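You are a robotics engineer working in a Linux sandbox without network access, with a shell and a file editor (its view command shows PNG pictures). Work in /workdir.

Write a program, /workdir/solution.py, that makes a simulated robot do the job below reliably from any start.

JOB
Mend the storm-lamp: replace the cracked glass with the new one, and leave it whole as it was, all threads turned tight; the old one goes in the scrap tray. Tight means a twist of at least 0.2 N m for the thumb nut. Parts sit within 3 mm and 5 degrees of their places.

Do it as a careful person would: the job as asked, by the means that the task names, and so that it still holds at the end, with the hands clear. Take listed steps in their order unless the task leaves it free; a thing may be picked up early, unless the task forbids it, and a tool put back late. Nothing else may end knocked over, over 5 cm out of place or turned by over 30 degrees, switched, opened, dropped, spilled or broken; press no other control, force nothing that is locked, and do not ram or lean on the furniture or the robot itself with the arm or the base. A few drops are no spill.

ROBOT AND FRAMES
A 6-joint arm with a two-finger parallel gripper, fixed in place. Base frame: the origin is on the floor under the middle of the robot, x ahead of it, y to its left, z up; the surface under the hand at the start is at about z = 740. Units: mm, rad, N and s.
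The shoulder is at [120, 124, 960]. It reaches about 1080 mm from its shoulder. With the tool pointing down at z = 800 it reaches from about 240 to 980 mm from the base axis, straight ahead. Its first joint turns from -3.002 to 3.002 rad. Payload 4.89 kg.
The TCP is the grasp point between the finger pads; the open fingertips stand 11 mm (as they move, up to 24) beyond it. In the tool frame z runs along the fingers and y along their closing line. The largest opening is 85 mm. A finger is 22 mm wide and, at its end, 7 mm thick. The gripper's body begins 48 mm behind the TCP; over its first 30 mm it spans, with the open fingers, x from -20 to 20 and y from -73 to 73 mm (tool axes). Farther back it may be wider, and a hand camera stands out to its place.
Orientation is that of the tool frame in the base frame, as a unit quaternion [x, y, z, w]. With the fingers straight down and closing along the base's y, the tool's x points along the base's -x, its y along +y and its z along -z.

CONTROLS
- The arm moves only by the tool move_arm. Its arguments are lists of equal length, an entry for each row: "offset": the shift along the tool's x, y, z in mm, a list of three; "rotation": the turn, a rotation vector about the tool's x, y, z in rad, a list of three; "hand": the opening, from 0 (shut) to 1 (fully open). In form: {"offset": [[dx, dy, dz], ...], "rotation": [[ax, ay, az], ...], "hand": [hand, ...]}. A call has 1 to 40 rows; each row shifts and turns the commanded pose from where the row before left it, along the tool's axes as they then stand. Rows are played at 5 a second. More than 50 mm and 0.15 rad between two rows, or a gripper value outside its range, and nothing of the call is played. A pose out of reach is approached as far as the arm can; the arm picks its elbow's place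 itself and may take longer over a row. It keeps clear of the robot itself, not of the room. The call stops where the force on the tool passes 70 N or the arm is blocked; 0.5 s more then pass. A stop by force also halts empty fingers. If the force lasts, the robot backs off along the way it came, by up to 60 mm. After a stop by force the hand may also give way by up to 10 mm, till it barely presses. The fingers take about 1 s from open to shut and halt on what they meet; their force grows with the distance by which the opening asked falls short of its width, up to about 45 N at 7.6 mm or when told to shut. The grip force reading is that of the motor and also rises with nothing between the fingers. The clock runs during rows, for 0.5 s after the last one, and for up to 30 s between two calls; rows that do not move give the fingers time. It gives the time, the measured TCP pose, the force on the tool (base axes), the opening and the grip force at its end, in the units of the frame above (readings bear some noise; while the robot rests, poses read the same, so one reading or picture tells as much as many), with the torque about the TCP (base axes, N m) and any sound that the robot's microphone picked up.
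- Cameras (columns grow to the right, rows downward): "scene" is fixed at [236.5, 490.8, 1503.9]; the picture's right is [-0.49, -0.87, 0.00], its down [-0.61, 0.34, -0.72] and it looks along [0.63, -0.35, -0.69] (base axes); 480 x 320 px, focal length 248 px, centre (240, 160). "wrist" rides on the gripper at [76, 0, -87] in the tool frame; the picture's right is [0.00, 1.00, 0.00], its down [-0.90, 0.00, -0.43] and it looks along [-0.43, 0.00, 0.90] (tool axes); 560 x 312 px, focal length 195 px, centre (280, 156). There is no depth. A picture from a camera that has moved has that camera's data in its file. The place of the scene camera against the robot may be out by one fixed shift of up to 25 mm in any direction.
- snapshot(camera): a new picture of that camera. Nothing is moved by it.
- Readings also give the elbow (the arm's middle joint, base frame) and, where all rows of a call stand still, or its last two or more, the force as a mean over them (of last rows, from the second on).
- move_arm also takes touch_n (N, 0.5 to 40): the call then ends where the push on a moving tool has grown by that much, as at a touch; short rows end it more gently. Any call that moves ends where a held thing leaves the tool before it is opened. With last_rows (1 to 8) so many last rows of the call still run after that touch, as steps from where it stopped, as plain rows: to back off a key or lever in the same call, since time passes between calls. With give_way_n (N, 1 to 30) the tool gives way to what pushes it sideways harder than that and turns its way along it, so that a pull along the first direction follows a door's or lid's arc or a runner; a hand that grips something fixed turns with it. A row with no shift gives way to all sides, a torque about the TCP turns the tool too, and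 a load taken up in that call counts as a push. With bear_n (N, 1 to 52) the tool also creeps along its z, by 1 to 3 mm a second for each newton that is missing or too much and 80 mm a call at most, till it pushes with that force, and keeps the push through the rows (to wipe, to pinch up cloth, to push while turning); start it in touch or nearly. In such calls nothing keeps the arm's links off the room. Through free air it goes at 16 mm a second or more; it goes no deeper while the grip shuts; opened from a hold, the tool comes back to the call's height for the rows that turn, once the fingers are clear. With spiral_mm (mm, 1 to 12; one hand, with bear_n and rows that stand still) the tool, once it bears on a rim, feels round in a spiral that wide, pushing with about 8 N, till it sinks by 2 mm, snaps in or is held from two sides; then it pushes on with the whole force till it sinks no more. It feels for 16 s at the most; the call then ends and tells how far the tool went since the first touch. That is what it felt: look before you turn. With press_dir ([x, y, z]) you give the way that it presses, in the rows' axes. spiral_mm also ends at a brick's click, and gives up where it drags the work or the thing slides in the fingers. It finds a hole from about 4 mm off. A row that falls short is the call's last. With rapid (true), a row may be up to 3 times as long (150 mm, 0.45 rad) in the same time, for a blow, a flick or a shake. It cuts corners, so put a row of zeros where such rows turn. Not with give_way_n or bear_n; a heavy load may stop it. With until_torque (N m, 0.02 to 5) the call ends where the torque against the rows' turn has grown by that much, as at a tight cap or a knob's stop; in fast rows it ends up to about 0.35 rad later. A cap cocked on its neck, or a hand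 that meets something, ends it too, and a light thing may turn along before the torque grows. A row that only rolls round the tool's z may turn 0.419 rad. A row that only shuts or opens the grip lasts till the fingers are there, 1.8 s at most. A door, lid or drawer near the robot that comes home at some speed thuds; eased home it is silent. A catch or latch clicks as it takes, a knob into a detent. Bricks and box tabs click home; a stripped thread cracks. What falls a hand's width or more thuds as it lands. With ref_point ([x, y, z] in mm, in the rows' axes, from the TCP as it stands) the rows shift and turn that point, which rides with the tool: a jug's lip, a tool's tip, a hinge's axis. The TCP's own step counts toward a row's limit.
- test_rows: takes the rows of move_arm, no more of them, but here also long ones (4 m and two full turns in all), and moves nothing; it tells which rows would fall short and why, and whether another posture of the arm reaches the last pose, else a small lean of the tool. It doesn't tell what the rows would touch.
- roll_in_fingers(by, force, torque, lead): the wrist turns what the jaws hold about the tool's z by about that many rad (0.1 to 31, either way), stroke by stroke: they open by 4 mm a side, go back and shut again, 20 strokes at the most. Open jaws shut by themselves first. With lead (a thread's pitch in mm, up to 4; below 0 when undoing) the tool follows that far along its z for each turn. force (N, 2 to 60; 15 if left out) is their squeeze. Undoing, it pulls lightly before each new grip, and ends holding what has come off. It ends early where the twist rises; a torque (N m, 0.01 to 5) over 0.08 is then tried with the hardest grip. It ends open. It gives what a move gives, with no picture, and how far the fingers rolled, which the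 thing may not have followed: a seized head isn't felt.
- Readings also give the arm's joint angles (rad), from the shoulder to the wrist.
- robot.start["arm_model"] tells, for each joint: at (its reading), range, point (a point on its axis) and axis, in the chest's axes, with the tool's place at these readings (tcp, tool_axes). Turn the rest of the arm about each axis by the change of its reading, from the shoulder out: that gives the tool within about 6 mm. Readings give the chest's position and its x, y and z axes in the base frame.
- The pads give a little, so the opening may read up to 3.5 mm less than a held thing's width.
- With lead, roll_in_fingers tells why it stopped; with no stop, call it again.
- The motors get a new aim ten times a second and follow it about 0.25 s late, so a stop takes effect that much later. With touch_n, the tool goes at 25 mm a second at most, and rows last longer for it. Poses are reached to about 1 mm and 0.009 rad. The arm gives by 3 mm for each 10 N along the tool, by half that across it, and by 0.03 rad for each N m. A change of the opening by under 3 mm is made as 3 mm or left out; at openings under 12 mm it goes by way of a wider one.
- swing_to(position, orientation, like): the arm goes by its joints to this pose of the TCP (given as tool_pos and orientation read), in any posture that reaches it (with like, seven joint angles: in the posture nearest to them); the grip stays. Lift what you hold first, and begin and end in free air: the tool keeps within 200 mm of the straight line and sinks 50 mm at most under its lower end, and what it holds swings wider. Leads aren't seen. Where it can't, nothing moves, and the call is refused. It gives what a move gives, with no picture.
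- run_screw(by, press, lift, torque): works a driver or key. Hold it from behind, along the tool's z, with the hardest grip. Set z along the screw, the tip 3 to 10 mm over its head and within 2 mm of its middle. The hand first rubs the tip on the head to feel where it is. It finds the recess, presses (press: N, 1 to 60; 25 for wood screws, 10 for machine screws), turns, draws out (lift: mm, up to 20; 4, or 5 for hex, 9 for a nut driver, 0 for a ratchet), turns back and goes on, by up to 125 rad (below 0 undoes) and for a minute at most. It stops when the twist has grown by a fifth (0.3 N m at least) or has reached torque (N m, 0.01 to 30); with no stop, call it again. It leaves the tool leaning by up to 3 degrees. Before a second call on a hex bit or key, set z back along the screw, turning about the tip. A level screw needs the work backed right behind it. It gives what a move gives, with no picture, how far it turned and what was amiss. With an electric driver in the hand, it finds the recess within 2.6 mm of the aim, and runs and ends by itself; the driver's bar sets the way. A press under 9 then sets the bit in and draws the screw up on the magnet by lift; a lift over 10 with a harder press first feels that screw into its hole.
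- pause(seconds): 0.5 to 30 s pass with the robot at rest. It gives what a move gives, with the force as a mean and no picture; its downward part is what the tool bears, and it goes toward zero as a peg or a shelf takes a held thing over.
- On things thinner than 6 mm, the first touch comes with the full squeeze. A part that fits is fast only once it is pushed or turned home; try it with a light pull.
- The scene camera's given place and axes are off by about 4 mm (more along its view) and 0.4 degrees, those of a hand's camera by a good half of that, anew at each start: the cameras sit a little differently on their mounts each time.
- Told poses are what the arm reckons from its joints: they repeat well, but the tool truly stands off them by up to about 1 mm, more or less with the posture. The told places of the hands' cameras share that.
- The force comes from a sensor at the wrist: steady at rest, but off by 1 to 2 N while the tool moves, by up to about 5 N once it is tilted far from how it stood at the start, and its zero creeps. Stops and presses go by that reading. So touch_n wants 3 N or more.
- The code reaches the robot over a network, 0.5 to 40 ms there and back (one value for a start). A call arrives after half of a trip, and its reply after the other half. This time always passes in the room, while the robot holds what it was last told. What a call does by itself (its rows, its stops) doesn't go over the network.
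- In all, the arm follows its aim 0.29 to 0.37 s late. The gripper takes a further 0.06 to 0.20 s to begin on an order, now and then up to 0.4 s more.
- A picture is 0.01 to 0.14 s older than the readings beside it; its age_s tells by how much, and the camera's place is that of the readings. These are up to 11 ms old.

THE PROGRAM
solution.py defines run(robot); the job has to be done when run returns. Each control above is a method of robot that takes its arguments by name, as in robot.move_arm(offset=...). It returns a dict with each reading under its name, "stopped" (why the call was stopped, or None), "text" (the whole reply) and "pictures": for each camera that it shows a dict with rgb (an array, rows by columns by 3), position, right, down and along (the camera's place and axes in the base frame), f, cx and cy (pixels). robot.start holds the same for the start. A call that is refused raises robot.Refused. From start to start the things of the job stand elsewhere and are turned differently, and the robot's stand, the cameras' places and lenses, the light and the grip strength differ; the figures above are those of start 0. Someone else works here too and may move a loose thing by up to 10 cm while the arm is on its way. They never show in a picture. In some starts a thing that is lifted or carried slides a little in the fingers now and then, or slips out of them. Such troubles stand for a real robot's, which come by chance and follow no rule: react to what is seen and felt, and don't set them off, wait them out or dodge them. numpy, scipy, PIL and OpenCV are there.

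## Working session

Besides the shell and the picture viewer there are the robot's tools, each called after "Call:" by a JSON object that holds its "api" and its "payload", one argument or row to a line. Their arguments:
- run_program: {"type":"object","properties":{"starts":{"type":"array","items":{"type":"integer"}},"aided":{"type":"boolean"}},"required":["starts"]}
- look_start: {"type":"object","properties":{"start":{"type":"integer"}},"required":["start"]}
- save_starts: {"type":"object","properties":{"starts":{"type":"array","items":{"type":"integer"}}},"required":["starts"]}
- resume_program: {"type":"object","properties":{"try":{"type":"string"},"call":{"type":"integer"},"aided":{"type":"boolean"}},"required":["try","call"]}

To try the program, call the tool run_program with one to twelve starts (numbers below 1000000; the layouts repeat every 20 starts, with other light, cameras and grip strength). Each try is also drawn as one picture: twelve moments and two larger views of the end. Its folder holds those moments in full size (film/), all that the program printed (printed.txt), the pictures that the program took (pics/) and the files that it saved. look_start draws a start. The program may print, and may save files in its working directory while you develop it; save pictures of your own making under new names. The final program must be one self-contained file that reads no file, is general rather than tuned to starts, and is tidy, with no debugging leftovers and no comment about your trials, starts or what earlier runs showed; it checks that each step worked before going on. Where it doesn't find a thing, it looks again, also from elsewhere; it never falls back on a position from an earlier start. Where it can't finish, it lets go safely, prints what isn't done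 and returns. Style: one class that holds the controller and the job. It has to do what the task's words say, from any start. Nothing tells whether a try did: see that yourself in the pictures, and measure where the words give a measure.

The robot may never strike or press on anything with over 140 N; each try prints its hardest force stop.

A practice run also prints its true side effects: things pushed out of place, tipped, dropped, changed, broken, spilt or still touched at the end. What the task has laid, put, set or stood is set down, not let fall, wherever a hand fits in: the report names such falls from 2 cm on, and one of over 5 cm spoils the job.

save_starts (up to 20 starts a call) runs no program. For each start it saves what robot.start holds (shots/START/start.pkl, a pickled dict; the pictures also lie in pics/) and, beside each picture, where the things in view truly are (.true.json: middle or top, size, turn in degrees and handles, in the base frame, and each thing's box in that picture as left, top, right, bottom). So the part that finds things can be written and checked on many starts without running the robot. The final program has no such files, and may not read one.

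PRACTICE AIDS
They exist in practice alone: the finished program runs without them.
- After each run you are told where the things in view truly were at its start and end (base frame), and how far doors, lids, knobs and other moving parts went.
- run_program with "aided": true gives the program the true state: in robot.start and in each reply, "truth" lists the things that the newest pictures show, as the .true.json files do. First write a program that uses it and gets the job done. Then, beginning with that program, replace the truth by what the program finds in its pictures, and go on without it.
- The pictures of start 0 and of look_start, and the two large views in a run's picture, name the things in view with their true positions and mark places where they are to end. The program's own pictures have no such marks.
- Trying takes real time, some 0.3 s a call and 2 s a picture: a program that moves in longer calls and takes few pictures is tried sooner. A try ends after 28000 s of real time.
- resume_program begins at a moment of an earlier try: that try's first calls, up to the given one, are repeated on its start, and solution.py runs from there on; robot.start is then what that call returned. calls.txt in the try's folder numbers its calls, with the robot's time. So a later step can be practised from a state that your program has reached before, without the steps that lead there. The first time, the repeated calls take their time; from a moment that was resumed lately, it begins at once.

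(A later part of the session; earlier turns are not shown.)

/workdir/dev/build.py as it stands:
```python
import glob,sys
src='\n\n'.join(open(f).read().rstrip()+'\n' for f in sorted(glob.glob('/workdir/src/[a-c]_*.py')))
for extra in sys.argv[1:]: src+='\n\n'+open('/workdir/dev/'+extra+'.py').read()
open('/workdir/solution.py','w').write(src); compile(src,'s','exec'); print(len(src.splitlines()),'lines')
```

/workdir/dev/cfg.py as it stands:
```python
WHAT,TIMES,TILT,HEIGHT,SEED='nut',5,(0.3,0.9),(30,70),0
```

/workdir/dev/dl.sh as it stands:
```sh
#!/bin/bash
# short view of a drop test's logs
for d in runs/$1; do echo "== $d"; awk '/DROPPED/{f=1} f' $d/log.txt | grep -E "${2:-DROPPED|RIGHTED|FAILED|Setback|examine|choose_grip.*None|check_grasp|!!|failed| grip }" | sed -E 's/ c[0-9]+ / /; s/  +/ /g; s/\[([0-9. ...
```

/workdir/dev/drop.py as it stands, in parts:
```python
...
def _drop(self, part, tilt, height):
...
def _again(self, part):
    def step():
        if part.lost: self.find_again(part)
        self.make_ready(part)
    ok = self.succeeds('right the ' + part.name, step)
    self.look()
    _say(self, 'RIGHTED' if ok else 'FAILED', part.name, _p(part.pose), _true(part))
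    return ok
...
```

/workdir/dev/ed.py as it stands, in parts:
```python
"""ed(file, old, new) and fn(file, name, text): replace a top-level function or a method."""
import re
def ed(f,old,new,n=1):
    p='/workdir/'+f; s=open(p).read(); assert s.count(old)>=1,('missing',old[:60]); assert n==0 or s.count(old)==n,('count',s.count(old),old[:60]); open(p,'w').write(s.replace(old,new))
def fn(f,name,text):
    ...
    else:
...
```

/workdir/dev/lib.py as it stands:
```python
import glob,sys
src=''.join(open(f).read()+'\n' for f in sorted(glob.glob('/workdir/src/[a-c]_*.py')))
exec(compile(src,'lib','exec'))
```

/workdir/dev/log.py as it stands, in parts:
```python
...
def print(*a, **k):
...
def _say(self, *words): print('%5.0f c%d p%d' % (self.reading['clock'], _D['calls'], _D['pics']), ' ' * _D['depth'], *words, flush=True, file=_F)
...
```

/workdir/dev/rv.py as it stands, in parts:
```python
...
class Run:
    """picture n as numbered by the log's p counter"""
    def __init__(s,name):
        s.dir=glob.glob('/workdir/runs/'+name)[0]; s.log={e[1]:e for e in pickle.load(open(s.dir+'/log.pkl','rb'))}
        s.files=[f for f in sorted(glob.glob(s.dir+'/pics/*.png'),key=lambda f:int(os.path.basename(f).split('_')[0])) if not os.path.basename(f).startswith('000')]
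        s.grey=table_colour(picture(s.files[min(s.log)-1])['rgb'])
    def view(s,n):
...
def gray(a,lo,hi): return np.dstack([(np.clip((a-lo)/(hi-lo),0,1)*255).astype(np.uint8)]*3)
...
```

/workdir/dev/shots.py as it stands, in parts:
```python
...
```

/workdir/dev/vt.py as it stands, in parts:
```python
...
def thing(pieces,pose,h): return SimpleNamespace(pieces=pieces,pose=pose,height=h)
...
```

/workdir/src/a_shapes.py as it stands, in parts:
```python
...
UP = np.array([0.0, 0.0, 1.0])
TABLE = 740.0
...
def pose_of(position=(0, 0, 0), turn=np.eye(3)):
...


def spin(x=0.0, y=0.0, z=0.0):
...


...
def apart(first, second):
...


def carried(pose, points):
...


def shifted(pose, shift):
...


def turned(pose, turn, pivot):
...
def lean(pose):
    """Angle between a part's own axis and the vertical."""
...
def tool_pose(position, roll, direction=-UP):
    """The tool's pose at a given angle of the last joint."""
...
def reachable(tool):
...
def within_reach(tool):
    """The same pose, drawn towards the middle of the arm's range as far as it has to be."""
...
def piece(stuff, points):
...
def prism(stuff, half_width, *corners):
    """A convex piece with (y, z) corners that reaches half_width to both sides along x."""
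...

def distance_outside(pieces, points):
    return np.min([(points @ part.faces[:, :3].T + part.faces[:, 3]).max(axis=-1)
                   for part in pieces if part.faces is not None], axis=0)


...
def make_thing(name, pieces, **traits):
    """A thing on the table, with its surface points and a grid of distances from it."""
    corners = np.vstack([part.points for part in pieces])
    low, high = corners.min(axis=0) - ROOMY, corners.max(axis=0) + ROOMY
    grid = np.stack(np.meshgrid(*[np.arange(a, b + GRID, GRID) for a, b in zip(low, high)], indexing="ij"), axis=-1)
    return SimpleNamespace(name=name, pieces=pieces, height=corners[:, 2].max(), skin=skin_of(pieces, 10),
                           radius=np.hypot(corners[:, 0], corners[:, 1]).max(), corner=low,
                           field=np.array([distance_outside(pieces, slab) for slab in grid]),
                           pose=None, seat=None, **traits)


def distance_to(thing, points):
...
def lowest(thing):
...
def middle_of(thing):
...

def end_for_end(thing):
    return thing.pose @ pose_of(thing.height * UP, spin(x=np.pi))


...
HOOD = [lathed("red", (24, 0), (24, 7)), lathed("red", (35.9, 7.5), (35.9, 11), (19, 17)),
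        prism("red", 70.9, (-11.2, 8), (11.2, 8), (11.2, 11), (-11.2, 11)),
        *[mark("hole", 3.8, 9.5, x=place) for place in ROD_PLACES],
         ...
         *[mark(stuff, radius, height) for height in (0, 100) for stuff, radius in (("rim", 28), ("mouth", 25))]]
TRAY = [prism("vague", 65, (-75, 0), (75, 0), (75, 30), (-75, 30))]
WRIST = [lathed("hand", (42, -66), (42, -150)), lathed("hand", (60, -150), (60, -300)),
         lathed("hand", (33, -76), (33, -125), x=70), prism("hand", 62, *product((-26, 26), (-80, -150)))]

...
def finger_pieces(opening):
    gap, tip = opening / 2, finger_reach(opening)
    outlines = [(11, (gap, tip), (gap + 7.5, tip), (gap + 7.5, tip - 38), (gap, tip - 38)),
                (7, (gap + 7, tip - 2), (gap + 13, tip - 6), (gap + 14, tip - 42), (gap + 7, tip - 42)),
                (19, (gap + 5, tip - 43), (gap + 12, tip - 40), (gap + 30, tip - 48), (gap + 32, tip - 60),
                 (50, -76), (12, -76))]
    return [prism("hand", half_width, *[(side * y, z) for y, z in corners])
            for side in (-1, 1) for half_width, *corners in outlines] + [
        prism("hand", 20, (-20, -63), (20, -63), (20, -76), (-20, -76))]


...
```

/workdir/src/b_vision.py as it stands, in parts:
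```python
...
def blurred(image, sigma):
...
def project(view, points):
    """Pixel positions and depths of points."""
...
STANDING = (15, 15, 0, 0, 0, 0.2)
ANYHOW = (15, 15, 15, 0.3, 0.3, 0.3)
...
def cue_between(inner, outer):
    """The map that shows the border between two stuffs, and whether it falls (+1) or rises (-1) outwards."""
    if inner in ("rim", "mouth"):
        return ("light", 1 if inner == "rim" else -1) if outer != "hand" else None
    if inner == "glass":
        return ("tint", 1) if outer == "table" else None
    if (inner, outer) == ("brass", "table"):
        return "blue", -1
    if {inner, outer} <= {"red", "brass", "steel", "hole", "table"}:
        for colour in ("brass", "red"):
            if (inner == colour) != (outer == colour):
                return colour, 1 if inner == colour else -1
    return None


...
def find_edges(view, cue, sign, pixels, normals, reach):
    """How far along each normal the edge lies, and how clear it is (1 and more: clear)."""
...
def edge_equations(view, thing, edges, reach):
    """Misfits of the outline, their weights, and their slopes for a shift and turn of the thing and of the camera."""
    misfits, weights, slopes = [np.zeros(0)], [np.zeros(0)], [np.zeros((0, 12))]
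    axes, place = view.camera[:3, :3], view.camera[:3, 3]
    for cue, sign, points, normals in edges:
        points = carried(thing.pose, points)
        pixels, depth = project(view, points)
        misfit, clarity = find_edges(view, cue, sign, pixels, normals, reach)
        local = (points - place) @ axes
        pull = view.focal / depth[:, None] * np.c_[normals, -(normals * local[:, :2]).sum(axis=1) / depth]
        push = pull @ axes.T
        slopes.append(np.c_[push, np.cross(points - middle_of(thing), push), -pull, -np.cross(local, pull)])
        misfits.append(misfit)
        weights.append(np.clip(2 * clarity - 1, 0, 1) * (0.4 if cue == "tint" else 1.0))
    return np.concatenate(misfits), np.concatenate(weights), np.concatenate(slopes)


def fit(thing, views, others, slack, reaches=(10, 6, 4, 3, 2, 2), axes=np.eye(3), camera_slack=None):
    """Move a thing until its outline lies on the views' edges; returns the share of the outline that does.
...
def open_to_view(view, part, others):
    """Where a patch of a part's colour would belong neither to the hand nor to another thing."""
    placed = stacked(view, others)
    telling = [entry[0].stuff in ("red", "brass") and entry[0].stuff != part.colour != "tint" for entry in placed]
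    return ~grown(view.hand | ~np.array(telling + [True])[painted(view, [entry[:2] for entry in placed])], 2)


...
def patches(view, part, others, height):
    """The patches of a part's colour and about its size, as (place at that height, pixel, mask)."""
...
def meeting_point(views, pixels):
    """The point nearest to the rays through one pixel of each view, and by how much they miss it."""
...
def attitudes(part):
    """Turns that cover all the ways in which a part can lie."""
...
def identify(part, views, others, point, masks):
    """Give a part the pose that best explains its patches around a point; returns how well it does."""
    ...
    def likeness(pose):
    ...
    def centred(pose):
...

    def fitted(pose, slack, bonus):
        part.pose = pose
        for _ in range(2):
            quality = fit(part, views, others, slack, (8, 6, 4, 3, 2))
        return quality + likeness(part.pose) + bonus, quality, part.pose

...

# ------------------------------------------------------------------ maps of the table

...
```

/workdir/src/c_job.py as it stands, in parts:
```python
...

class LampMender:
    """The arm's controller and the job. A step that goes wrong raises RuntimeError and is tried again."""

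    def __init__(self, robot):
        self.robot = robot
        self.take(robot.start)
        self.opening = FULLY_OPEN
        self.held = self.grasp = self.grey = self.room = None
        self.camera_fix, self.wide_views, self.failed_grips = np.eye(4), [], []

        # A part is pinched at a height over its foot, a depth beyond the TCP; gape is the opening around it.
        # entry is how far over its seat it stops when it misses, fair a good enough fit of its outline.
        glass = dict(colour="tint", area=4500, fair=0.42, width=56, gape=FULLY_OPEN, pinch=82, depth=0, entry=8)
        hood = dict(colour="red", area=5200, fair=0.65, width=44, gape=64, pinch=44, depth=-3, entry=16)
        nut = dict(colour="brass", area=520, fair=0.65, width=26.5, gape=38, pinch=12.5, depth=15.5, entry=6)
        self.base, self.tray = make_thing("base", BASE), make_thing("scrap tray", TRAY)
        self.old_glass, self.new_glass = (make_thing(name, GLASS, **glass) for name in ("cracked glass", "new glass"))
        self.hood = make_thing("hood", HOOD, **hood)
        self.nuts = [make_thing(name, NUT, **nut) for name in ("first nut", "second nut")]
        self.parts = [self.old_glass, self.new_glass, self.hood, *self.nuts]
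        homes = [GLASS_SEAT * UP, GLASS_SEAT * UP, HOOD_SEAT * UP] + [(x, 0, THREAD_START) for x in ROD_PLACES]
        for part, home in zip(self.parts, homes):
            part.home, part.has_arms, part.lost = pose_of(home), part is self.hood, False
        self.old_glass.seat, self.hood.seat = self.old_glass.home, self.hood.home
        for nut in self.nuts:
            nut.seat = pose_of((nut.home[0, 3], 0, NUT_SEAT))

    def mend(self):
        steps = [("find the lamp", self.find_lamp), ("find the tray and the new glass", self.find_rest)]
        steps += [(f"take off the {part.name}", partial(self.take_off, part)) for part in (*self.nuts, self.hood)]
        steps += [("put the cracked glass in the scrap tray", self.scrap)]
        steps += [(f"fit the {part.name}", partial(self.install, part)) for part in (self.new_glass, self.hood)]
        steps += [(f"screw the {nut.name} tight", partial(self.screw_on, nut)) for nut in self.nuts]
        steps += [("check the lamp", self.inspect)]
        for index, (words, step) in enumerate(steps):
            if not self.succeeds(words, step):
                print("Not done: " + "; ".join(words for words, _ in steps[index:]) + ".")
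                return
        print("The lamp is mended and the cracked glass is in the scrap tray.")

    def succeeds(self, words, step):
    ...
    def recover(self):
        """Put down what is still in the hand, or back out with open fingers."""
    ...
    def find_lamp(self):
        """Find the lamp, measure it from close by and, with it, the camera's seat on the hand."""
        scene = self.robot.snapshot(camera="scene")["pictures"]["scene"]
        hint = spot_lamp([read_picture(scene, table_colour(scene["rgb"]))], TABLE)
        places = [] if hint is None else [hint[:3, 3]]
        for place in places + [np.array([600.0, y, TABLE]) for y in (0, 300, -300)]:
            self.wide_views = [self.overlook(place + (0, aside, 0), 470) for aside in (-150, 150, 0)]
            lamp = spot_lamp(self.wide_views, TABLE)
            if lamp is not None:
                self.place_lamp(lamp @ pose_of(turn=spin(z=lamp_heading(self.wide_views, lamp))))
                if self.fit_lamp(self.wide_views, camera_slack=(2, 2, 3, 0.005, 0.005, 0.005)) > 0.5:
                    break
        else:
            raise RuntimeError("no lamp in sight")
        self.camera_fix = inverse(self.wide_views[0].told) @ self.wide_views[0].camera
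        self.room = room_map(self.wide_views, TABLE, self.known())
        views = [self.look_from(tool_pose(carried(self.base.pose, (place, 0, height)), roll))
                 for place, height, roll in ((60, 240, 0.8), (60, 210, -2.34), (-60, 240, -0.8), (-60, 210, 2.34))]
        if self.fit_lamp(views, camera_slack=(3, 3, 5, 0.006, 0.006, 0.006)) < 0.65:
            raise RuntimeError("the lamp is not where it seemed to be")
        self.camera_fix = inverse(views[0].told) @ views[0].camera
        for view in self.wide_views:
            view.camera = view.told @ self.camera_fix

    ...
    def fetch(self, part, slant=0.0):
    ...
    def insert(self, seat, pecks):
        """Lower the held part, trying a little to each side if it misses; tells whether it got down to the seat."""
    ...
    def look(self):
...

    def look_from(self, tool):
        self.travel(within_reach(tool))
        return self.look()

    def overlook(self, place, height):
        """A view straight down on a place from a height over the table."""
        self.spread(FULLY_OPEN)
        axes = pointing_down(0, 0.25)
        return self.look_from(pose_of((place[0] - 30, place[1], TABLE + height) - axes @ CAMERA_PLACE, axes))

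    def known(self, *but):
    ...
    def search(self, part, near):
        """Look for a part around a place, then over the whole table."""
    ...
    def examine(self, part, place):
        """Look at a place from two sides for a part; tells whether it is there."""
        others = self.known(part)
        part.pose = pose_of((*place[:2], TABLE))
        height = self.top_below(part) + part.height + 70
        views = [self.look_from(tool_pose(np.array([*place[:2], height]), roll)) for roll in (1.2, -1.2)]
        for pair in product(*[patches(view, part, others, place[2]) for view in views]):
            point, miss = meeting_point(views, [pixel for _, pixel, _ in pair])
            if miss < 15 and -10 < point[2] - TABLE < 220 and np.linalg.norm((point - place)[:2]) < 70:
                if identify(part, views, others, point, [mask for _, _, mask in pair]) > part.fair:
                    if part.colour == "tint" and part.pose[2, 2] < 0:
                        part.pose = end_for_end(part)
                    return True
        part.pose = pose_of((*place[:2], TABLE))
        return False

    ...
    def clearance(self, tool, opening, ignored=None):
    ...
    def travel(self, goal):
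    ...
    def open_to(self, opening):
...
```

View /tmp/o.png

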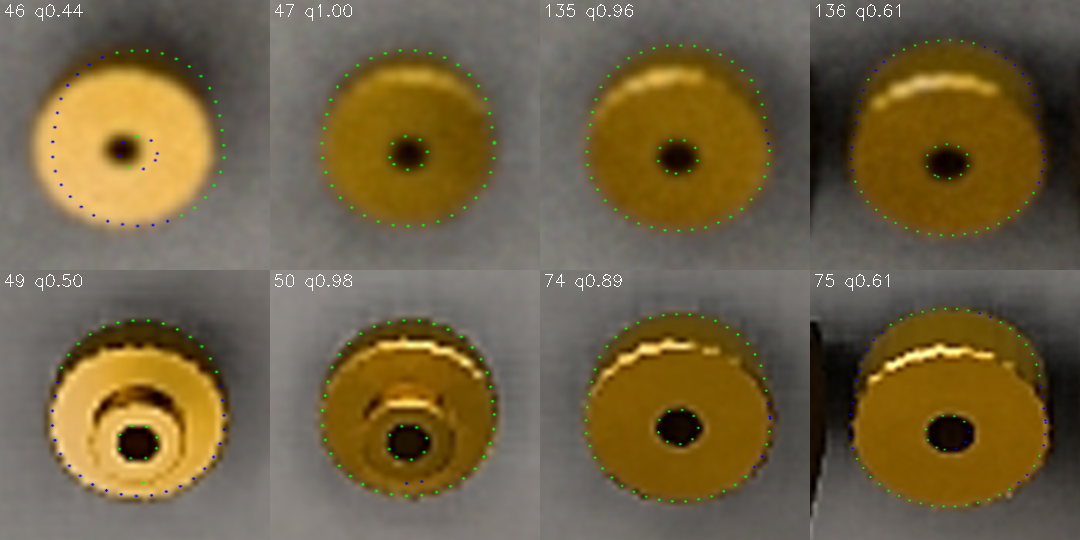

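```bash
cd /workdir && cat > dev/ev.py <<'E'
# offline: nut fits and identifications on logged views
exec(open('/workdir/dev/rv.py').read())
import re
M=None
def mender(r,n):
    global M
    if M is None: M=r.mender(n)
    M.tool=r.log[n][3]
    for t in [M.base,M.tray]+M.parts: t.pose,t.seat=r.log[n][5].get(t.name,(None,None))
    return M
def truth(v,part,place):
    key={'hood':'hood','first nut':'nut','second nut':'nut','new glass':'new','cracked glass':'cracked'}[part.name]
    c=[t for t in v.truth if key in t['name']]
    return min(c,key=lambda t:np.linalg.norm(np.array(t['centre'])-place)) if c else None
mode=sys.argv[1]; Q=[];E=[];N=[]
for d in sorted(sum([glob.glob('/workdir/runs/'+a) for a in sys.argv[2:]],[])):
    r=Run(os.path.basename(d))
    for l in open(d+'/log.txt'):
        m=re.search(r' p(\d+) +(locate|examine|check_grasp) (first nut|second nut|hood|new glass|cracked glass)? ?(True|False)',l)
        if not m or m.group(2)!=mode: continue
        n=int(m.group(1)); me=mender(r,n); part=[p for p in me.parts if p.name==m.group(3)][0]; v=r.view(n)
        if mode=='locate':
            if part.seat is not None or 'nut' not in part.name: continue
            t=truth(v,part,middle_of(part)); p0=part.pose
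            if t is None or np.linalg.norm(middle_of(part)-t['centre'])>4: continue
            part.pose=shifted(p0,(2,-2,0)); q=fit(part,[v],me.known(part),STANDING); Q.append(q); E.append(middle_of(part)-t['centre'])
            part.pose=shifted(p0,(25,10,0)); q=fit(part,[v],me.known(part),STANDING)
            if apart(part.pose,p0)>5: N.append(q)
        else:
            place=np.array([float(x) for x in re.search(r'at \[([^\]]+)\]',l).group(1).split()]); views=[r.view(n-1),v]; others=me.known(part); t=truth(v,part,place)
            if t is None or np.linalg.norm((place-t['centre'])[:2])>70: continue
            for pair in product(*[patches(w,part,others,place[2]) for w in views]):
                point,miss=meeting_point(views,[p for _,p,_ in pair])
                if miss<15 and -10<point[2]-TABLE<220 and np.linalg.norm((point-place)[:2])<70:
                    t0=time.time(); q=identify(part,views,others,point,[k for _,_,k in pair]); e=middle_of(part)-t['centre']; dl=np.degrees(lean(part.pose))-t.get('tilt',0)
                    if 'glass' in part.name: dl=min(abs(dl),abs(180-np.degrees(lean(part.pose))-t.get('tilt',0)))
                    Q.append(q); E.append(e)
                    if abs(dl)>4 or np.abs(e).max()>2.2 or q<part.fair+0.08: print(d[-12:],n,part.name,'q%.2f'%q,e,'tilt',t.get('tilt'),'%.0f'%dl,'%.1fs'%(time.time()-t0))
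                    break
            else: print(d[-12:],n,'no pair')
E=np.array(E); print(len(Q),'q',np.percentile(Q,[0,2,10,50]),'err rms',np.sqrt((E**2).mean(0)),'max',np.abs(E).max(0),'neg',np.percentile(N,[50,90,100]) if N else '')
E
python dev/ev.py locate '019*' '014*'
cat > /tmp/e.py <<'E'
import sys; sys.path.insert(0,'dev')
from ed import *
ed(B,'''        local = (points - place) @ axes
''','''        if cue == "blue":
            coarser = find_edges(view, "brass", 1, pixels, normals, reach)
            misfit, clarity = np.where((clarity < 1) | (reach > 4), coarser, (misfit, clarity))
        local = (points - place) @ axes
''')
ed(A,'''                           field=np.array(''','''                           sides=ConvexHull(corners).equations[:, :3],
                           field=np.array(''')
ed(A,'''def end_for_end(thing):''','''def resting(thing):
    """The nearest pose in which a thing lies on the table with a side of its hull."""
    side = min(thing.sides @ thing.pose[:3, :3].T, key=lambda normal: normal[2])
    pose = turned(thing.pose, Rotation.align_vectors([-UP], [side])[0].as_matrix(), middle_of(thing))
    return shifted(pose, (TABLE - carried(pose, thing.skin)[:, 2].min()) * UP)


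def end_for_end(thing):''')
s=open(B).read(); i=s.index('    def fitted(pose, slack, bonus):'); j=s.index('# ------------------------------------------------------------------ maps')
s=s[:i]+'''    def fitted(pose, slack):
        part.pose = pose
        for _ in range(2):
            quality = fit(part, views, others, slack, (8, 6, 4, 3, 2))
        return quality + likeness(part.pose) - 0.12 * np.clip(abs(lowest(part) - TABLE), 0, 1), quality, part.pose

    guesses = sorted((pose_of(point - turn @ part.skin.mean(axis=0), turn) for turn in attitudes(part)), key=likeness)
    standing = max((pose_of((*point[:2], TABLE), spin(z=twist)) for twist in np.arange(0, np.pi, 0.2)), key=likeness)
    results = [fitted(standing, STANDING), fitted(end_for_end(part), STANDING)]
    for guess in sorted(map(centred, guesses[-40:]), key=likeness)[-6:]:
        free = fitted(guess, ANYHOW)
        if lowest(part) > TABLE + 2:
            results.append(free)
        results.append(fitted(resting(part), STANDING))
    _, quality, part.pose = max(results, key=lambda result: result[0])
    return quality


'''+s[j:]
open(B,'w').write(s)
E
python /tmp/e.py; python dev/ev.py locate '019*' '014*';  python dev/ev.py examine '019*' '018*' '014*'
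```

```text
233 q [0.2  0.38 0.56 0.83] err rms [0.68 0.78 0.28] max [5.   4.77 1.62] neg [0.02 0.11 0.25]
233 q [0.33 0.61 0.79 0.92] err rms [0.62 0.66 0.28] max [2.77 4.63 1.62] neg [0.09 0.12 0.17]
/019_start11 36 first nut q0.79 [-1.72  0.44  0.14] tilt 45 4 0.7s
/019_start11 50 first nut q0.91 [-0.81  0.49  0.14] tilt 45 4 0.7s
/019_start11 69 first nut q0.72 [-0.53  0.41  0.14] tilt 45 4 0.7s
/019_start11 83 first nut q0.84 [-1.13  0.24  0.14] tilt 45 4 0.7s
/019_start12 50 first nut q0.73 [-0.39 -0.09 -0.  ] tilt 180 -0 0.7s
/019_start12 57 first nut q0.72 [-0.2   0.11 -0.  ] tilt 180 0 0.7s
/019_start12 72 first nut q0.69 [-0.23  0.14 -0.  ] tilt 0 0 0.7s
/019_start13 107 first nut q0.84 [ 1.16  1.4  -0.22] tilt 45 4 0.7s
64 q [0.54 0.55 0.63 0.79] err rms [0.59 0.54 0.34] max [1.72 1.43 1.01] neg 
```

```bash
cd /workdir && python - <<'E'
import sys; sys.path.insert(0,'dev')
from ed import *
ed(C,'area=520, fair=0.65','area=520, fair=0.5')
E
echo "WHAT,TIMES,TILT,HEIGHT,SEED='hood',5,(0.4,0.9),(30,80),0" > dev/cfg.py
python dev/build.py log drop cfg
```

```text
1542 lines
```

Call:
{"api": "run_program", "payload": {
  "starts": [14,15,16],
  "aided": true
}}

```text
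start 14: the program ran to its end; ended at 639 s after 345 calls; force stops 0; side effects: none; picture: runs/020_start14/film.png
truly, at the start (base frame, mm): new glass middle [623.0, 154.0, 790.0], turned 150.0 degrees; storm-lamp hood middle [650.0, 310.0, 899.0], turned -90.0 degrees; thumb nut middle [650.0, 370.0, 893.0], turned -90.0 degrees; thumb nut middle [650.0, 250.0, 893.0], turned -90.0 degrees; cracked glass middle [650.0, 310.0, 830.0], turned -90.0 degrees; scrap tray top [642.0, 604.0, 744.0], turned -53.0 degrees
truly, at the end (base frame, mm): new glass middle [623.0, 154.0, 790.0], turned 150.0 degrees; storm-lamp hood middle [534.0, -41.0, 765.0], turned 66.0 degrees; thumb nut middle [505.0, 351.0, 749.0], turned -37.0 degrees; thumb nut middle [536.0, 210.0, 749.0], turned -93.0 degrees; cracked glass middle [650.0, 309.0, 830.0], turned -91.0 degrees; scrap tray top [642.0, 604.0, 744.0], turned -53.0 degrees; scrap tray middle [642.0, 604.0, 755.0], turned -53.0 degrees; storm-lamp base middle [650.0, 309.0, 818.0], turned -90.0 degrees
Setback (right the hood): the hood is nowhere in sight.
Setback (right the hood): the hood is nowhere in sight.
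Setback (right the hood): the hood is nowhere in sight.
Setback (right the hood): the hood is nowhere in sight.
Setback (right the hood): the hood is nowhere in sight.
Setback (right the hood): the hood is nowhere in sight.

start 15: the program ran to its end; ended at 531 s after 288 calls; force stops 0; side effects: none; picture: runs/020_start15/film.png
truly, at the start (base frame, mm): new glass middle [780.0, 356.0, 790.0], turned 96.0 degrees; storm-lamp hood middle [650.0, 360.0, 899.0], turned -90.0 degrees; thumb nut middle [650.0, 420.0, 893.0], turned -90.0 degrees; thumb nut middle [650.0, 300.0, 893.0], turned -90.0 degrees; cracked glass middle [650.0, 360.0, 830.0], turned -90.0 degrees; scrap tray top [619.0, 580.0, 744.0], turned -59.0 degrees
truly, at the end (base frame, mm): new glass middle [780.0, 356.0, 790.0], turned 96.0 degrees; storm-lamp hood middle [571.0, 55.0, 765.0], turned 90.0 degrees; thumb nut middle [505.0, 399.0, 749.0], turned -85.0 degrees; thumb nut middle [575.0, 230.0, 749.0], turned -53.0 degrees; cracked glass middle [650.0, 360.0, 830.0], turned -90.0 degrees; scrap tray top [619.0, 580.0, 744.0], turned -59.0 degrees; scrap tray middle [619.0, 580.0, 755.0], turned -59.0 degrees; storm-lamp base middle [650.0, 360.0, 818.0], turned -90.0 degrees
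Setback (right the hood): the hood is nowhere in sight.
Setback (right the hood): the hood is nowhere in sight.
Setback (right the hood): the hood is nowhere in sight.
Setback (right the hood): the hood is nowhere in sight.
Setback (right the hood): the hood is nowhere in sight.
Setback (right the hood): the hood is nowhere in sight.

start 16: the program ran to its end; ended at 710 s after 387 calls; force stops 0; side effects: none; picture: runs/020_start16/film.png
truly, at the start (base frame, mm): new glass middle [576.0, 144.0, 790.0], turned 80.0 degrees; storm-lamp hood middle [600.0, 310.0, 899.0], turned -90.0 degrees; thumb nut middle [600.0, 370.0, 893.0], turned -90.0 degrees; thumb nut middle [600.0, 250.0, 893.0], turned -90.0 degrees; cracked glass middle [600.0, 310.0, 830.0], turned -90.0 degrees; scrap tray top [585.0, 603.0, 744.0], turned -93.0 degrees
truly, at the end (base frame, mm): new glass middle [576.0, 144.0, 790.0], turned 80.0 degrees; storm-lamp hood middle [523.0, -83.0, 765.0], turned 65.0 degrees; thumb nut middle [455.0, 350.0, 749.0], turned -83.0 degrees; thumb nut middle [491.0, 206.0, 749.0], turned -96.0 degrees; cracked glass middle [599.0, 310.0, 830.0], turned -90.0 degrees; scrap tray top [585.0, 603.0, 744.0], turned -93.0 degrees; scrap tray middle [585.0, 603.0, 755.0], turned -93.0 degrees; storm-lamp base middle [599.0, 310.0, 818.0], turned -90.0 degrees
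Setback (right the hood): the hood is nowhere in sight.
Setback (right the hood): the hood is nowhere in sight.
Setback (right the hood): the hood is nowhere in sight.
Setback (right the hood): the hood is nowhere in sight.
Setback (right the hood): the hood is nowhere in sight.
Setback (right the hood): the hood is nowhere in sight.
```

```bash
cd /workdir && dev/dl.sh '020*' 'FAILED|Setback|examine|choose_grip.*None|!!|failed'
```

```text
== runs/020_start14
 326 p36 examine hood True at [536.7 4.5 765.5] (539.3 6.6 740.0 h-130.2 l0.0) err[-0.7 -0.4 0.5] y50.0 t0 [..0.99, 0.99]
 357 p42 examine hood True at [507.1 14.6 765.5] (508.0 14.0 740.0 h121.0 l0.0) err[-1. -0. 0.5] y-59.0 t0 [..0.95, 0.95]
 396 p48 examine hood False at [531.8 -41.9 765.5] (531.8 -41.9 740.0 h0.0 l0.0) err[-2.2 -0.9 0.5] y66.0 t0 
 407 p50 examine hood False at [818.1 -23.6 765.5] (818.1 -23.6 740.0 h0.0 l0.0) err[284.1 17.4 0.5] y66.0 t0 [..0.11, 0.11]
 425 p52 examine hood False at [838.6 106.7 765.5] (838.6 106.7 740.0 h0.0 l0.0) err[304.6 147.7 0.5] y66.0 t0 [..0.09, 0.09]
Setback (right the hood): the hood is nowhere in sight.
 463 p61 examine hood False at [532. -41.8 765.5] (532.0 -41.8 740.0 h0.0 l0.0) err[-2. -0.8 0.5] y66.0 t0 
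 474 p63 examine hood False at [823. -29.5 765.5] (823.0 -29.5 740.0 h0.0 l0.0) err[289. 11.5 0.5] y66.0 t0 [..0.04, 0.05]
Setback (right the hood): the hood is nowhere in sight.
 514 p72 examine hood False at [531.9 -41.8 765.5] (531.9 -41.8 740.0 h0.0 l0.0) err[-2.1 -0.8 0.5] y66.0 t0 
Setback (right the hood): the hood is nowhere in sight.
 547 p81 examine hood False at [531.9 -41.8 765.5] (531.9 -41.8 740.0 h0.0 l0.0) err[-2.1 -0.8 0.5] y66.0 t0 
Setback (right the hood): the hood is nowhere in sight.
 584 p90 examine hood False at [532.1 -41.6 765.5] (532.1 -41.6 740.0 h0.0 l0.0) err[-1.9 -0.6 0.5] y66.0 t0 
Setback (right the hood): the hood is nowhere in sight.
 618 p99 examine hood False at [531.8 -42. 765.5] (531.8 -42.0 740.0 h0.0 l0.0) err[-2.2 -1. 0.5] y66.0 t0 
Setback (right the hood): the hood is nowhere in sight.
 639 p106 FAILED hood (533.9 -42.5 740.0 h0.0 l0.0) err[-0.1 -1.5 0.5] y66.0 t0
== runs/020_start15
 330 p36 examine hood False at [567.9 54.8 765.5] (567.9 54.8 740.0 h0.0 l0.0) err[-3.1 -0.2 0.5] y90.0 t0 
 344 p40 examine hood False at [847.1 123.7 765.5] (847.1 123.7 740.0 h0.0 l0.0) err[276.1 68.7 0.5] y90.0 t0 [..0.04, 0.04]
Setback (right the hood): the hood is nowhere in sight.
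 380 p47 examine hood False at [568.3 54.7 765.5] (568.3 54.7 740.0 h0.0 l0.0) err[-2.7 -0.3 0.5] y90.0 t0 
Setback (right the hood): the hood is nowhere in sight.
 412 p56 examine hood False at [568.2 55.4 765.5] (568.2 55.4 740.0 h0.0 l0.0) err[-2.8 0.4 0.5] y90.0 t0 
Setback (right the hood): the hood is nowhere in sight.
 447 p65 examine hood False at [568. 55. 765.5] (568.0 55.0 740.0 h0.0 l0.0) err[-3. 0. 0.5] y90.0 t0 
Setback (right the hood): the hood is nowhere in sight.
 479 p74 examine hood False at [568.3 55.6 765.5] (568.3 55.6 740.0 h0.0 l0.0) err[-2.7 0.6 0.5] y90.0 t0 
Setback (right the hood): the hood is nowhere in sight.
 510 p83 examine hood False at [567.8 54.4 765.5] (567.8 54.4 740.0 h0.0 l0.0) err[-3.2 -0.6 0.5] y90.0 t0 
Setback (right the hood): the hood is nowhere in sight.
 531 p90 FAILED hood (525.3 66.4 740.0 h0.0 l0.0) err[-45.7 11.4 0.5] y90.0 t0
== runs/020_start16
 329 p37 examine hood True at [535.6 -11.5 765.5] (537.9 -10.6 740.0 h105.8 l0.0) err[-0.1 -0.6 0.5] y106.0 t0 [..0.99, 0.99]
 366 p43 examine hood True at [503.1 -94.8 765.5] (504.8 -97.3 740.0 h-37.0 l0.0) err[-0.2 -0.3 0.5] y-37.0 t0 [..0.97, 0.97]
 399 p49 examine hood True at [521. -88.7 765.5] (524.1 -87.2 740.0 h41.6 l0.0) err[-0.9 -0.2 0.5] y-138.0 t0 [..0.13, 0.14]
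 434 p55 examine hood False at [520.3 -84.2 765.5] (520.3 -84.2 740.0 h0.0 l0.0) err[-2.7 -1.2 0.5] y65.0 t0 
 445 p57 examine hood False at [780.5 60.5 765.5] (780.5 60.5 740.0 h0.0 l0.0) err[257.5 143.5 0.5] y65.0 t0 [..0.05, 0.1]
 476 p62 examine hood False at [537.1 -17.5 765.5] (537.1 -17.5 740.0 h0.0 l0.0) err[14.1 65.5 0.5] y65.0 t0 
Setback (right the hood): the hood is nowhere in sight.
 502 p68 examine hood False at [520.4 -84.7 765.5] (520.4 -84.7 740.0 h0.0 l0.0) err[-2.6 -1.7 0.5] y65.0 t0 
 521 p73 examine hood False at [534.9 -19.6 765.5] (534.9 -19.6 740.0 h0.0 l0.0) err[11.9 63.4 0.5] y65.0 t0 
Setback (right the hood): the hood is nowhere in sight.
 546 p79 examine hood False at [520.2 -84.6 765.5] (520.2 -84.6 740.0 h0.0 l0.0) err[-2.8 -1.6 0.5] y65.0 t0 
 566 p84 examine hood False at [534.2 -20.7 765.5] (534.2 -20.7 740.0 h0.0 l0.0) err[11.2 62.3 0.5] y65.0 t0 
Setback (right the hood): the hood is nowhere in sight.
 590 p90 examine hood False at [520.4 -84.7 765.5] (520.4 -84.7 740.0 h0.0 l0.0) err[-2.6 -1.7 0.5] y65.0 t0 
 609 p95 examine hood False at [535.9 -18.4 765.5] (535.9 -18.4 740.0 h0.0 l0.0) err[12.9 64.6 0.5] y65.0 t0 
Setback (right the hood): the hood is nowhere in sight.
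 634 p101 examine hood False at [520.1 -84.6 765.5] (520.1 -84.6 740.0 h0.0 l0.0) err[-2.9 -1.6 0.5] y65.0 t0 
 654 p106 examine hood False at [533.1 -22.9 765.5] (533.1 -22.9 740.0 h0.0 l0.0) err[10.1 60.1 0.5] y65.0 t0 
Setback (right the hood): the hood is nowhere in sight.
 679 p112 examine hood False at [520.2 -84.9 765.5] (520.2 -84.9 740.0 h0.0 l0.0) err[-2.8 -1.9 0.5] y65.0 t0 
 698 p117 examine hood False at [535.4 -19.4 765.5] (535.4 -19.4 740.0 h0.0 l0.0) err[12.4 63.6 0.5] y65.0 t0 
Setback (right the hood): the hood is nowhere in sight.
 710 p121 FAILED hood (530.7 -88.8 740.0 h0.0 l0.0) err[ 7.7 -5.8 0.5] y65.0 t0
```

```bash
cd /workdir && cat > /tmp/a.py <<'E'
exec(open('/workdir/dev/rv.py').read())
rows=[]
for run,n in (('020_start15',36),('020_start14',48)):
    r=Run(run); m=r.mender(n); part=m.hood; others=m.known(part); views=[r.view(n-1),r.view(n)]; row=[]
    for v in views:
        ps=patches(v,part,others,765); print([(p[0].round(),p[2].sum()) for p in ps]); im=v.rgb.copy()
        for p in ps: im[p[2]&~ndimage.binary_erosion(p[2])]=(0,255,0)
        row.append(im)
    rows.append(np.hstack(row))
    for pair in product(*[patches(v,part,others,765) for v in views]): print('  ',meeting_point(views,[p for _,p,_ in pair]))
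Image.fromarray(np.vstack(rows)).save('/tmp/o.png')
E
python /tmp/a.py
```

```text
[(array([570.,  68., 765.]), np.int64(5068)), (array([899.,  -2., 765.]), np.int64(1973)), (array([837., 112., 765.]), np.int64(812))]
[(array([569.,  44., 765.]), np.int64(5094)), (array([886.,  -7., 765.]), np.int64(3313))]
   (array([575.18,  55.3 , 727.35]), np.float64(1.0174727957948206))
   (array([568.8 ,  48.2 , 904.45]), np.float64(61.89165122199074))
   (array([573.96,  58.69, 901.66]), np.float64(60.1308720775838))
   (array([910.89,  -6.65, 755.46]), np.float64(3.0339809369087853))
   (array([559.62,  65.98, 912.38]), np.float64(64.76553906471416))
   (array([1147.7 ,   45.98,  597.91]), np.float64(57.44394467123364))
[(array([ 860., -188.,  765.]), np.int64(5876)), (array([536., -29., 765.]), np.int64(4660)), (array([808., -36., 765.]), np.int64(1166))]
[(array([ 874., -162.,  765.]), np.int64(6520)), (array([527., -51., 765.]), np.int64(4654))]
   (array([ 806.17, -151.27,  796.73]), np.float64(0.37166011295281987))
   (array([538.03, -39.25, 906.17]), np.float64(63.462787040347266))
   (array([533.85, -48.18, 906.05]), np.float64(63.52354769690233))
   (array([536.75, -41.69, 728.36]), np.float64(0.15307899502374067))
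   (array([ 917.13, -116.39,  717.42]), np.float64(58.833458402577726))
   (array([524.16, -27.25, 917.39]), np.float64(68.71548964480606))
```

View /tmp/o.png

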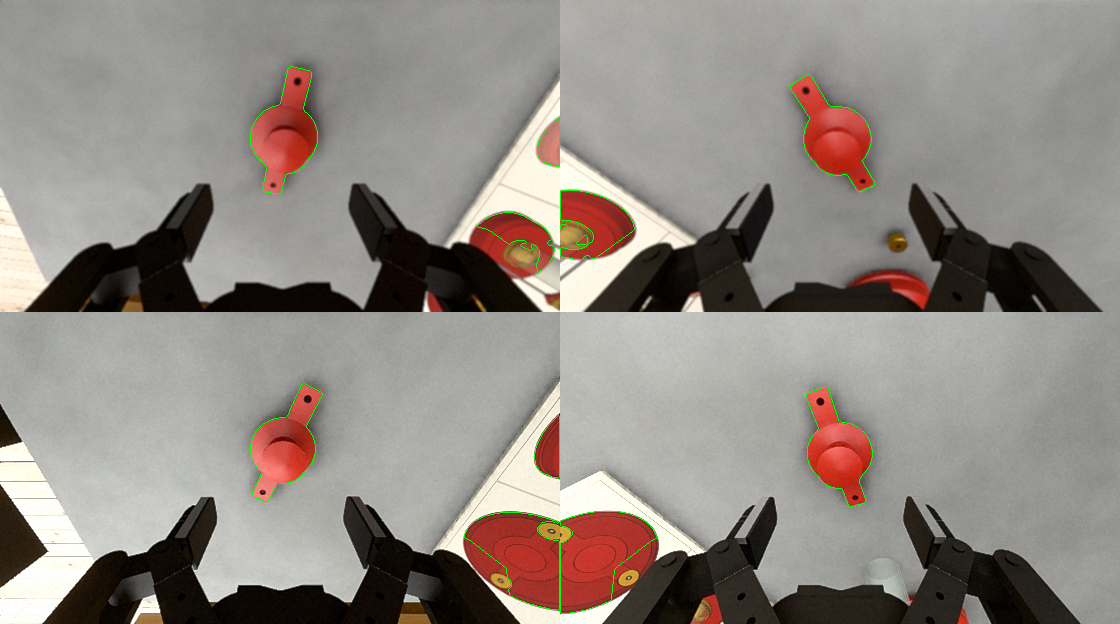

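```bash
cd /workdir && cat > /tmp/e.py <<'E'
import sys; sys.path.insert(0,'dev')
from ed import *
ed(C,"-10 < point[2] - TABLE < 220","-45 < point[2] - TABLE < 220")
ed('dev/ev.py',"-10<point[2]","-45<point[2]")
ed(B,'''    standing = max((pose_of((*point[:2], TABLE), spin(z=twist)) for twist in np.arange(0, np.pi, 0.2)), key=likeness)
    results = [fitted(standing, STANDING), fitted(end_for_end(part), STANDING)]
''','''    standing = max((pose_of((*point[:2], TABLE), spin(z=twist)) for twist in np.arange(0, np.pi, 0.2)), key=likeness)
    part.pose = centred(standing)
    results = [fitted(resting(part), STANDING), fitted(end_for_end(part), STANDING)]
''')
ed(B,'''        if lowest(part) > TABLE + 2:
''','''        skin = carried(part.pose, part.skin)
        if lowest(part) > TABLE + 2 and any(distance_to(other, skin).min() < 6 for other in others):
''')
fn(C,'look_from','''
    def look_from(self, tool):
        """A view from a pose, or from the nearest one at which the hand has room."""
        if self.room is not None:
            poses = (within_reach(shifted(tool, shift)) for shift in DODGES)
            tool = next((pose for pose in poses if self.clearance(pose, self.opening) > 10), shifted(tool, 300 * UP))
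        self.travel(within_reach(tool))
        return self.look()
''')
ed(C,'''

class LampMender:''','''ASIDES = sorted(np.array(list(product(range(-90, 91, 30), range(-90, 91, 30), (0, 25, 60, 120)))), key=np.linalg.norm)


class LampMender:''')
ed(C,"in DODGES","in ASIDES")
E
python /tmp/e.py;  python dev/ev.py examine '020*' '019*' '018*' '014*' | cut -c1-120; python dev/build.py log
```

```text
/019_start11 36 first nut q0.79 [-1.72  0.44  0.14] tilt 45 4 0.9s
/019_start11 50 first nut q0.91 [-0.81  0.49  0.14] tilt 45 4 0.8s
/019_start11 69 first nut q0.72 [-0.53  0.41  0.14] tilt 45 4 0.9s
/019_start11 83 first nut q0.84 [-1.13  0.24  0.14] tilt 45 4 0.9s
/019_start13 107 first nut q0.84 [ 1.16  1.4  -0.22] tilt 45 4 0.9s
/020_start16 62 no pair
/020_start16 73 no pair
/020_start16 84 no pair
/020_start16 95 no pair
/020_start16 106 no pair
/020_start16 117 no pair
90 q [0.54 0.56 0.7  0.82] err rms [0.62 0.5  0.38] max [1.72 1.43 1.01] neg 
1501 lines
```

```bash
cd /workdir && cat > /tmp/a.py <<'E'
exec(open('/workdir/dev/rv.py').read())
import re
cols=[]
for s in (0,2,3,5,7,8,9):
    r=Run('014_start%d'%s); ns=[int(re.search(r' p(\d+)',l).group(1)) for l in open(r.dir+'/log.txt') if 'find_tray' in l][-2:]
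    m=r.mender(ns[1]); col=[]
    for n in ns:
        v=r.view(n); c=project(v,m.tray.pose[:3,3]+20*UP)[0].astype(int); x,y=max(c[0]-55,0),max(c[1]-55,0)
        logs=np.log(blurred(v.rgb/r.grey,1.2).astype(np.float32)+0.03); t=logs@np.float32([-0.7,1,-0.3]); t-=np.median(t[v.table])
        for im in (v.rgb,gray(t,-0.02,0.06)): col.append(cv2.resize(im[y:y+110,x:x+110],(165,165),interpolation=cv2.INTER_CUBIC))
    cols.append(np.vstack(col))
Image.fromarray(np.hstack(cols)).save('/tmp/o.png')
E
python /tmp/a.py
```

```text
(no output)
```

View /tmp/o.png

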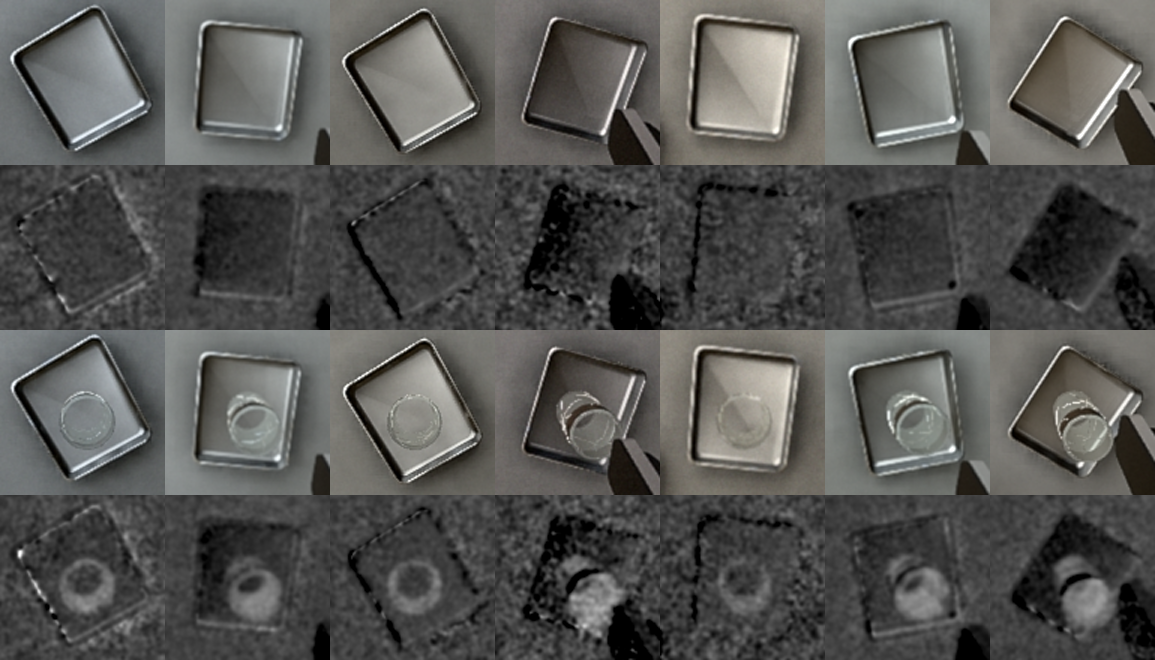

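```bash
cd /workdir && cat > /tmp/e.py <<'E'
import sys; sys.path.insert(0,'dev')
from ed import *
ed(A,'''TRAY = [prism("vague", 65, (-75, 0), (75, 0), (75, 30), (-75, 30))]''',
'''TRAY = [box("tray", (-65, 65), (-75, 75), (0, 4))]
for edge in (-1, 1):
    TRAY += [box("tray", (-65, 65), (70 * edge, 75 * edge), (0, 30)),
             box("tray", (60 * edge, 65 * edge), (-75, 75), (0, 30))]''')
ed(A,'''def distance_outside(''','''def box(stuff, *spans):
    return piece(stuff, list(product(*spans)))


def distance_outside(''')
ed(A,'prism("hand", 62, *product((-26, 26), (-80, -150)))','box("hand", (-62, 0), (-26, 26), (-80, -150))')
ed(A,'''[
        prism("hand", 20, (-20, -63), (20, -63), (20, -76), (-20, -76))]''','''[
        box("hand", (-20, 20), (-20, 20), (-63, -76))]''')
ed(A,'prism("red", 70.9, (-11.2, 8), (11.2, 8), (11.2, 11), (-11.2, 11))','box("red", (-70.9, 70.9), (-11.2, 11.2), (8, 11))')
ed(B,'return ("tint", 1) if outer == "table" else None','return ("tint", 1) if outer in ("table", "tray") else None')
ed(B,'{"red", "brass", "steel", "hole", "table"}','{"red", "brass", "steel", "hole", "table", "tray"}')
ed(B,'''    telling = [entry[0].stuff in ("red", "brass") and entry[0].stuff != part.colour != "tint" for entry in placed]
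''','''    unlike = {"red": ("tray", "brass"), "brass": ("tray", "red"), "tint": ("tray",)}[part.colour]
    telling = [entry[0].stuff in unlike for entry in placed]
''')
ed(C,'''        for index, (words, step) in enumerate(steps):
            if not self.succeeds(words, step):
                print("Not done: " + "; ".join(words for words, _ in steps[index:]) + ".")
                return
        print("The lamp is mended and the cracked glass is in the scrap tray.")
''','''        undone, stuck = [], False
        for words, step in steps:
            if stuck or not self.succeeds(words, step):
                undone.append(words)
                stuck = stuck or step != self.scrap or self.old_glass.seat is not None
        print(f"Not done: {'; '.join(undone)}." if undone else "The lamp is mended and the cracked glass is scrapped.")
''')
E
python /tmp/e.py; cat > dev/drop2.py <<'E'
def _fall(self, part, xy, z, tilt):
    self.fetch(part)
    for _ in range(300):
        a = _rng.uniform(0, 6.28)
        tool = tool_pose(np.array([*xy, 900.]), _rng.uniform(-2, 2), spin(np.cos(a) * tilt, np.sin(a) * tilt, 0) @ -UP)
        foot = carried(tool @ self.grasp, part.skin)
        tool[2, 3] += TABLE + z - foot[:, 2].min(); tool[:2, 3] += xy - foot[:, :2].mean(axis=0)
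        if reachable(tool) and self.clearance(tool, part.gape, part) > 12: break
    self.travel(tool)
    self.open_to(part.gape); part.lost = True
    self.recover()
    _say(self, 'DROPPED', part.name, xy, z, tilt)
def _mend(self):
    global _rng
    _rng = np.random.default_rng(int(self.robot.start['pictures']['wrist']['rgb'].sum()) + SEED)
    self.succeeds('lamp', self.find_lamp); self.succeeds('rest', self.find_rest)
    for part in (*self.nuts, self.hood): self.succeeds('off', partial(self.take_off, part))
    g = self.old_glass
    _fall(self, g, self.base.pose[:2, 3] + _rng.uniform(-12, 12, 2), 85, 0.1)
    if not _again(self, g): return
    _drop(self, g, 0.85, 10)
    if not _again(self, g): return
    _fall(self, g, self.tray.pose[:2, 3] + _rng.uniform(-15, 15, 2), 45, _rng.choice([0.1, 0.7]))
    _say(self, 'RIGHTED' if self.succeeds('scrap', self.scrap) else 'FAILED')
LampMender.mend = _mend
E
python dev/build.py log drop drop2 cfg
```

```text
1585 lines
```

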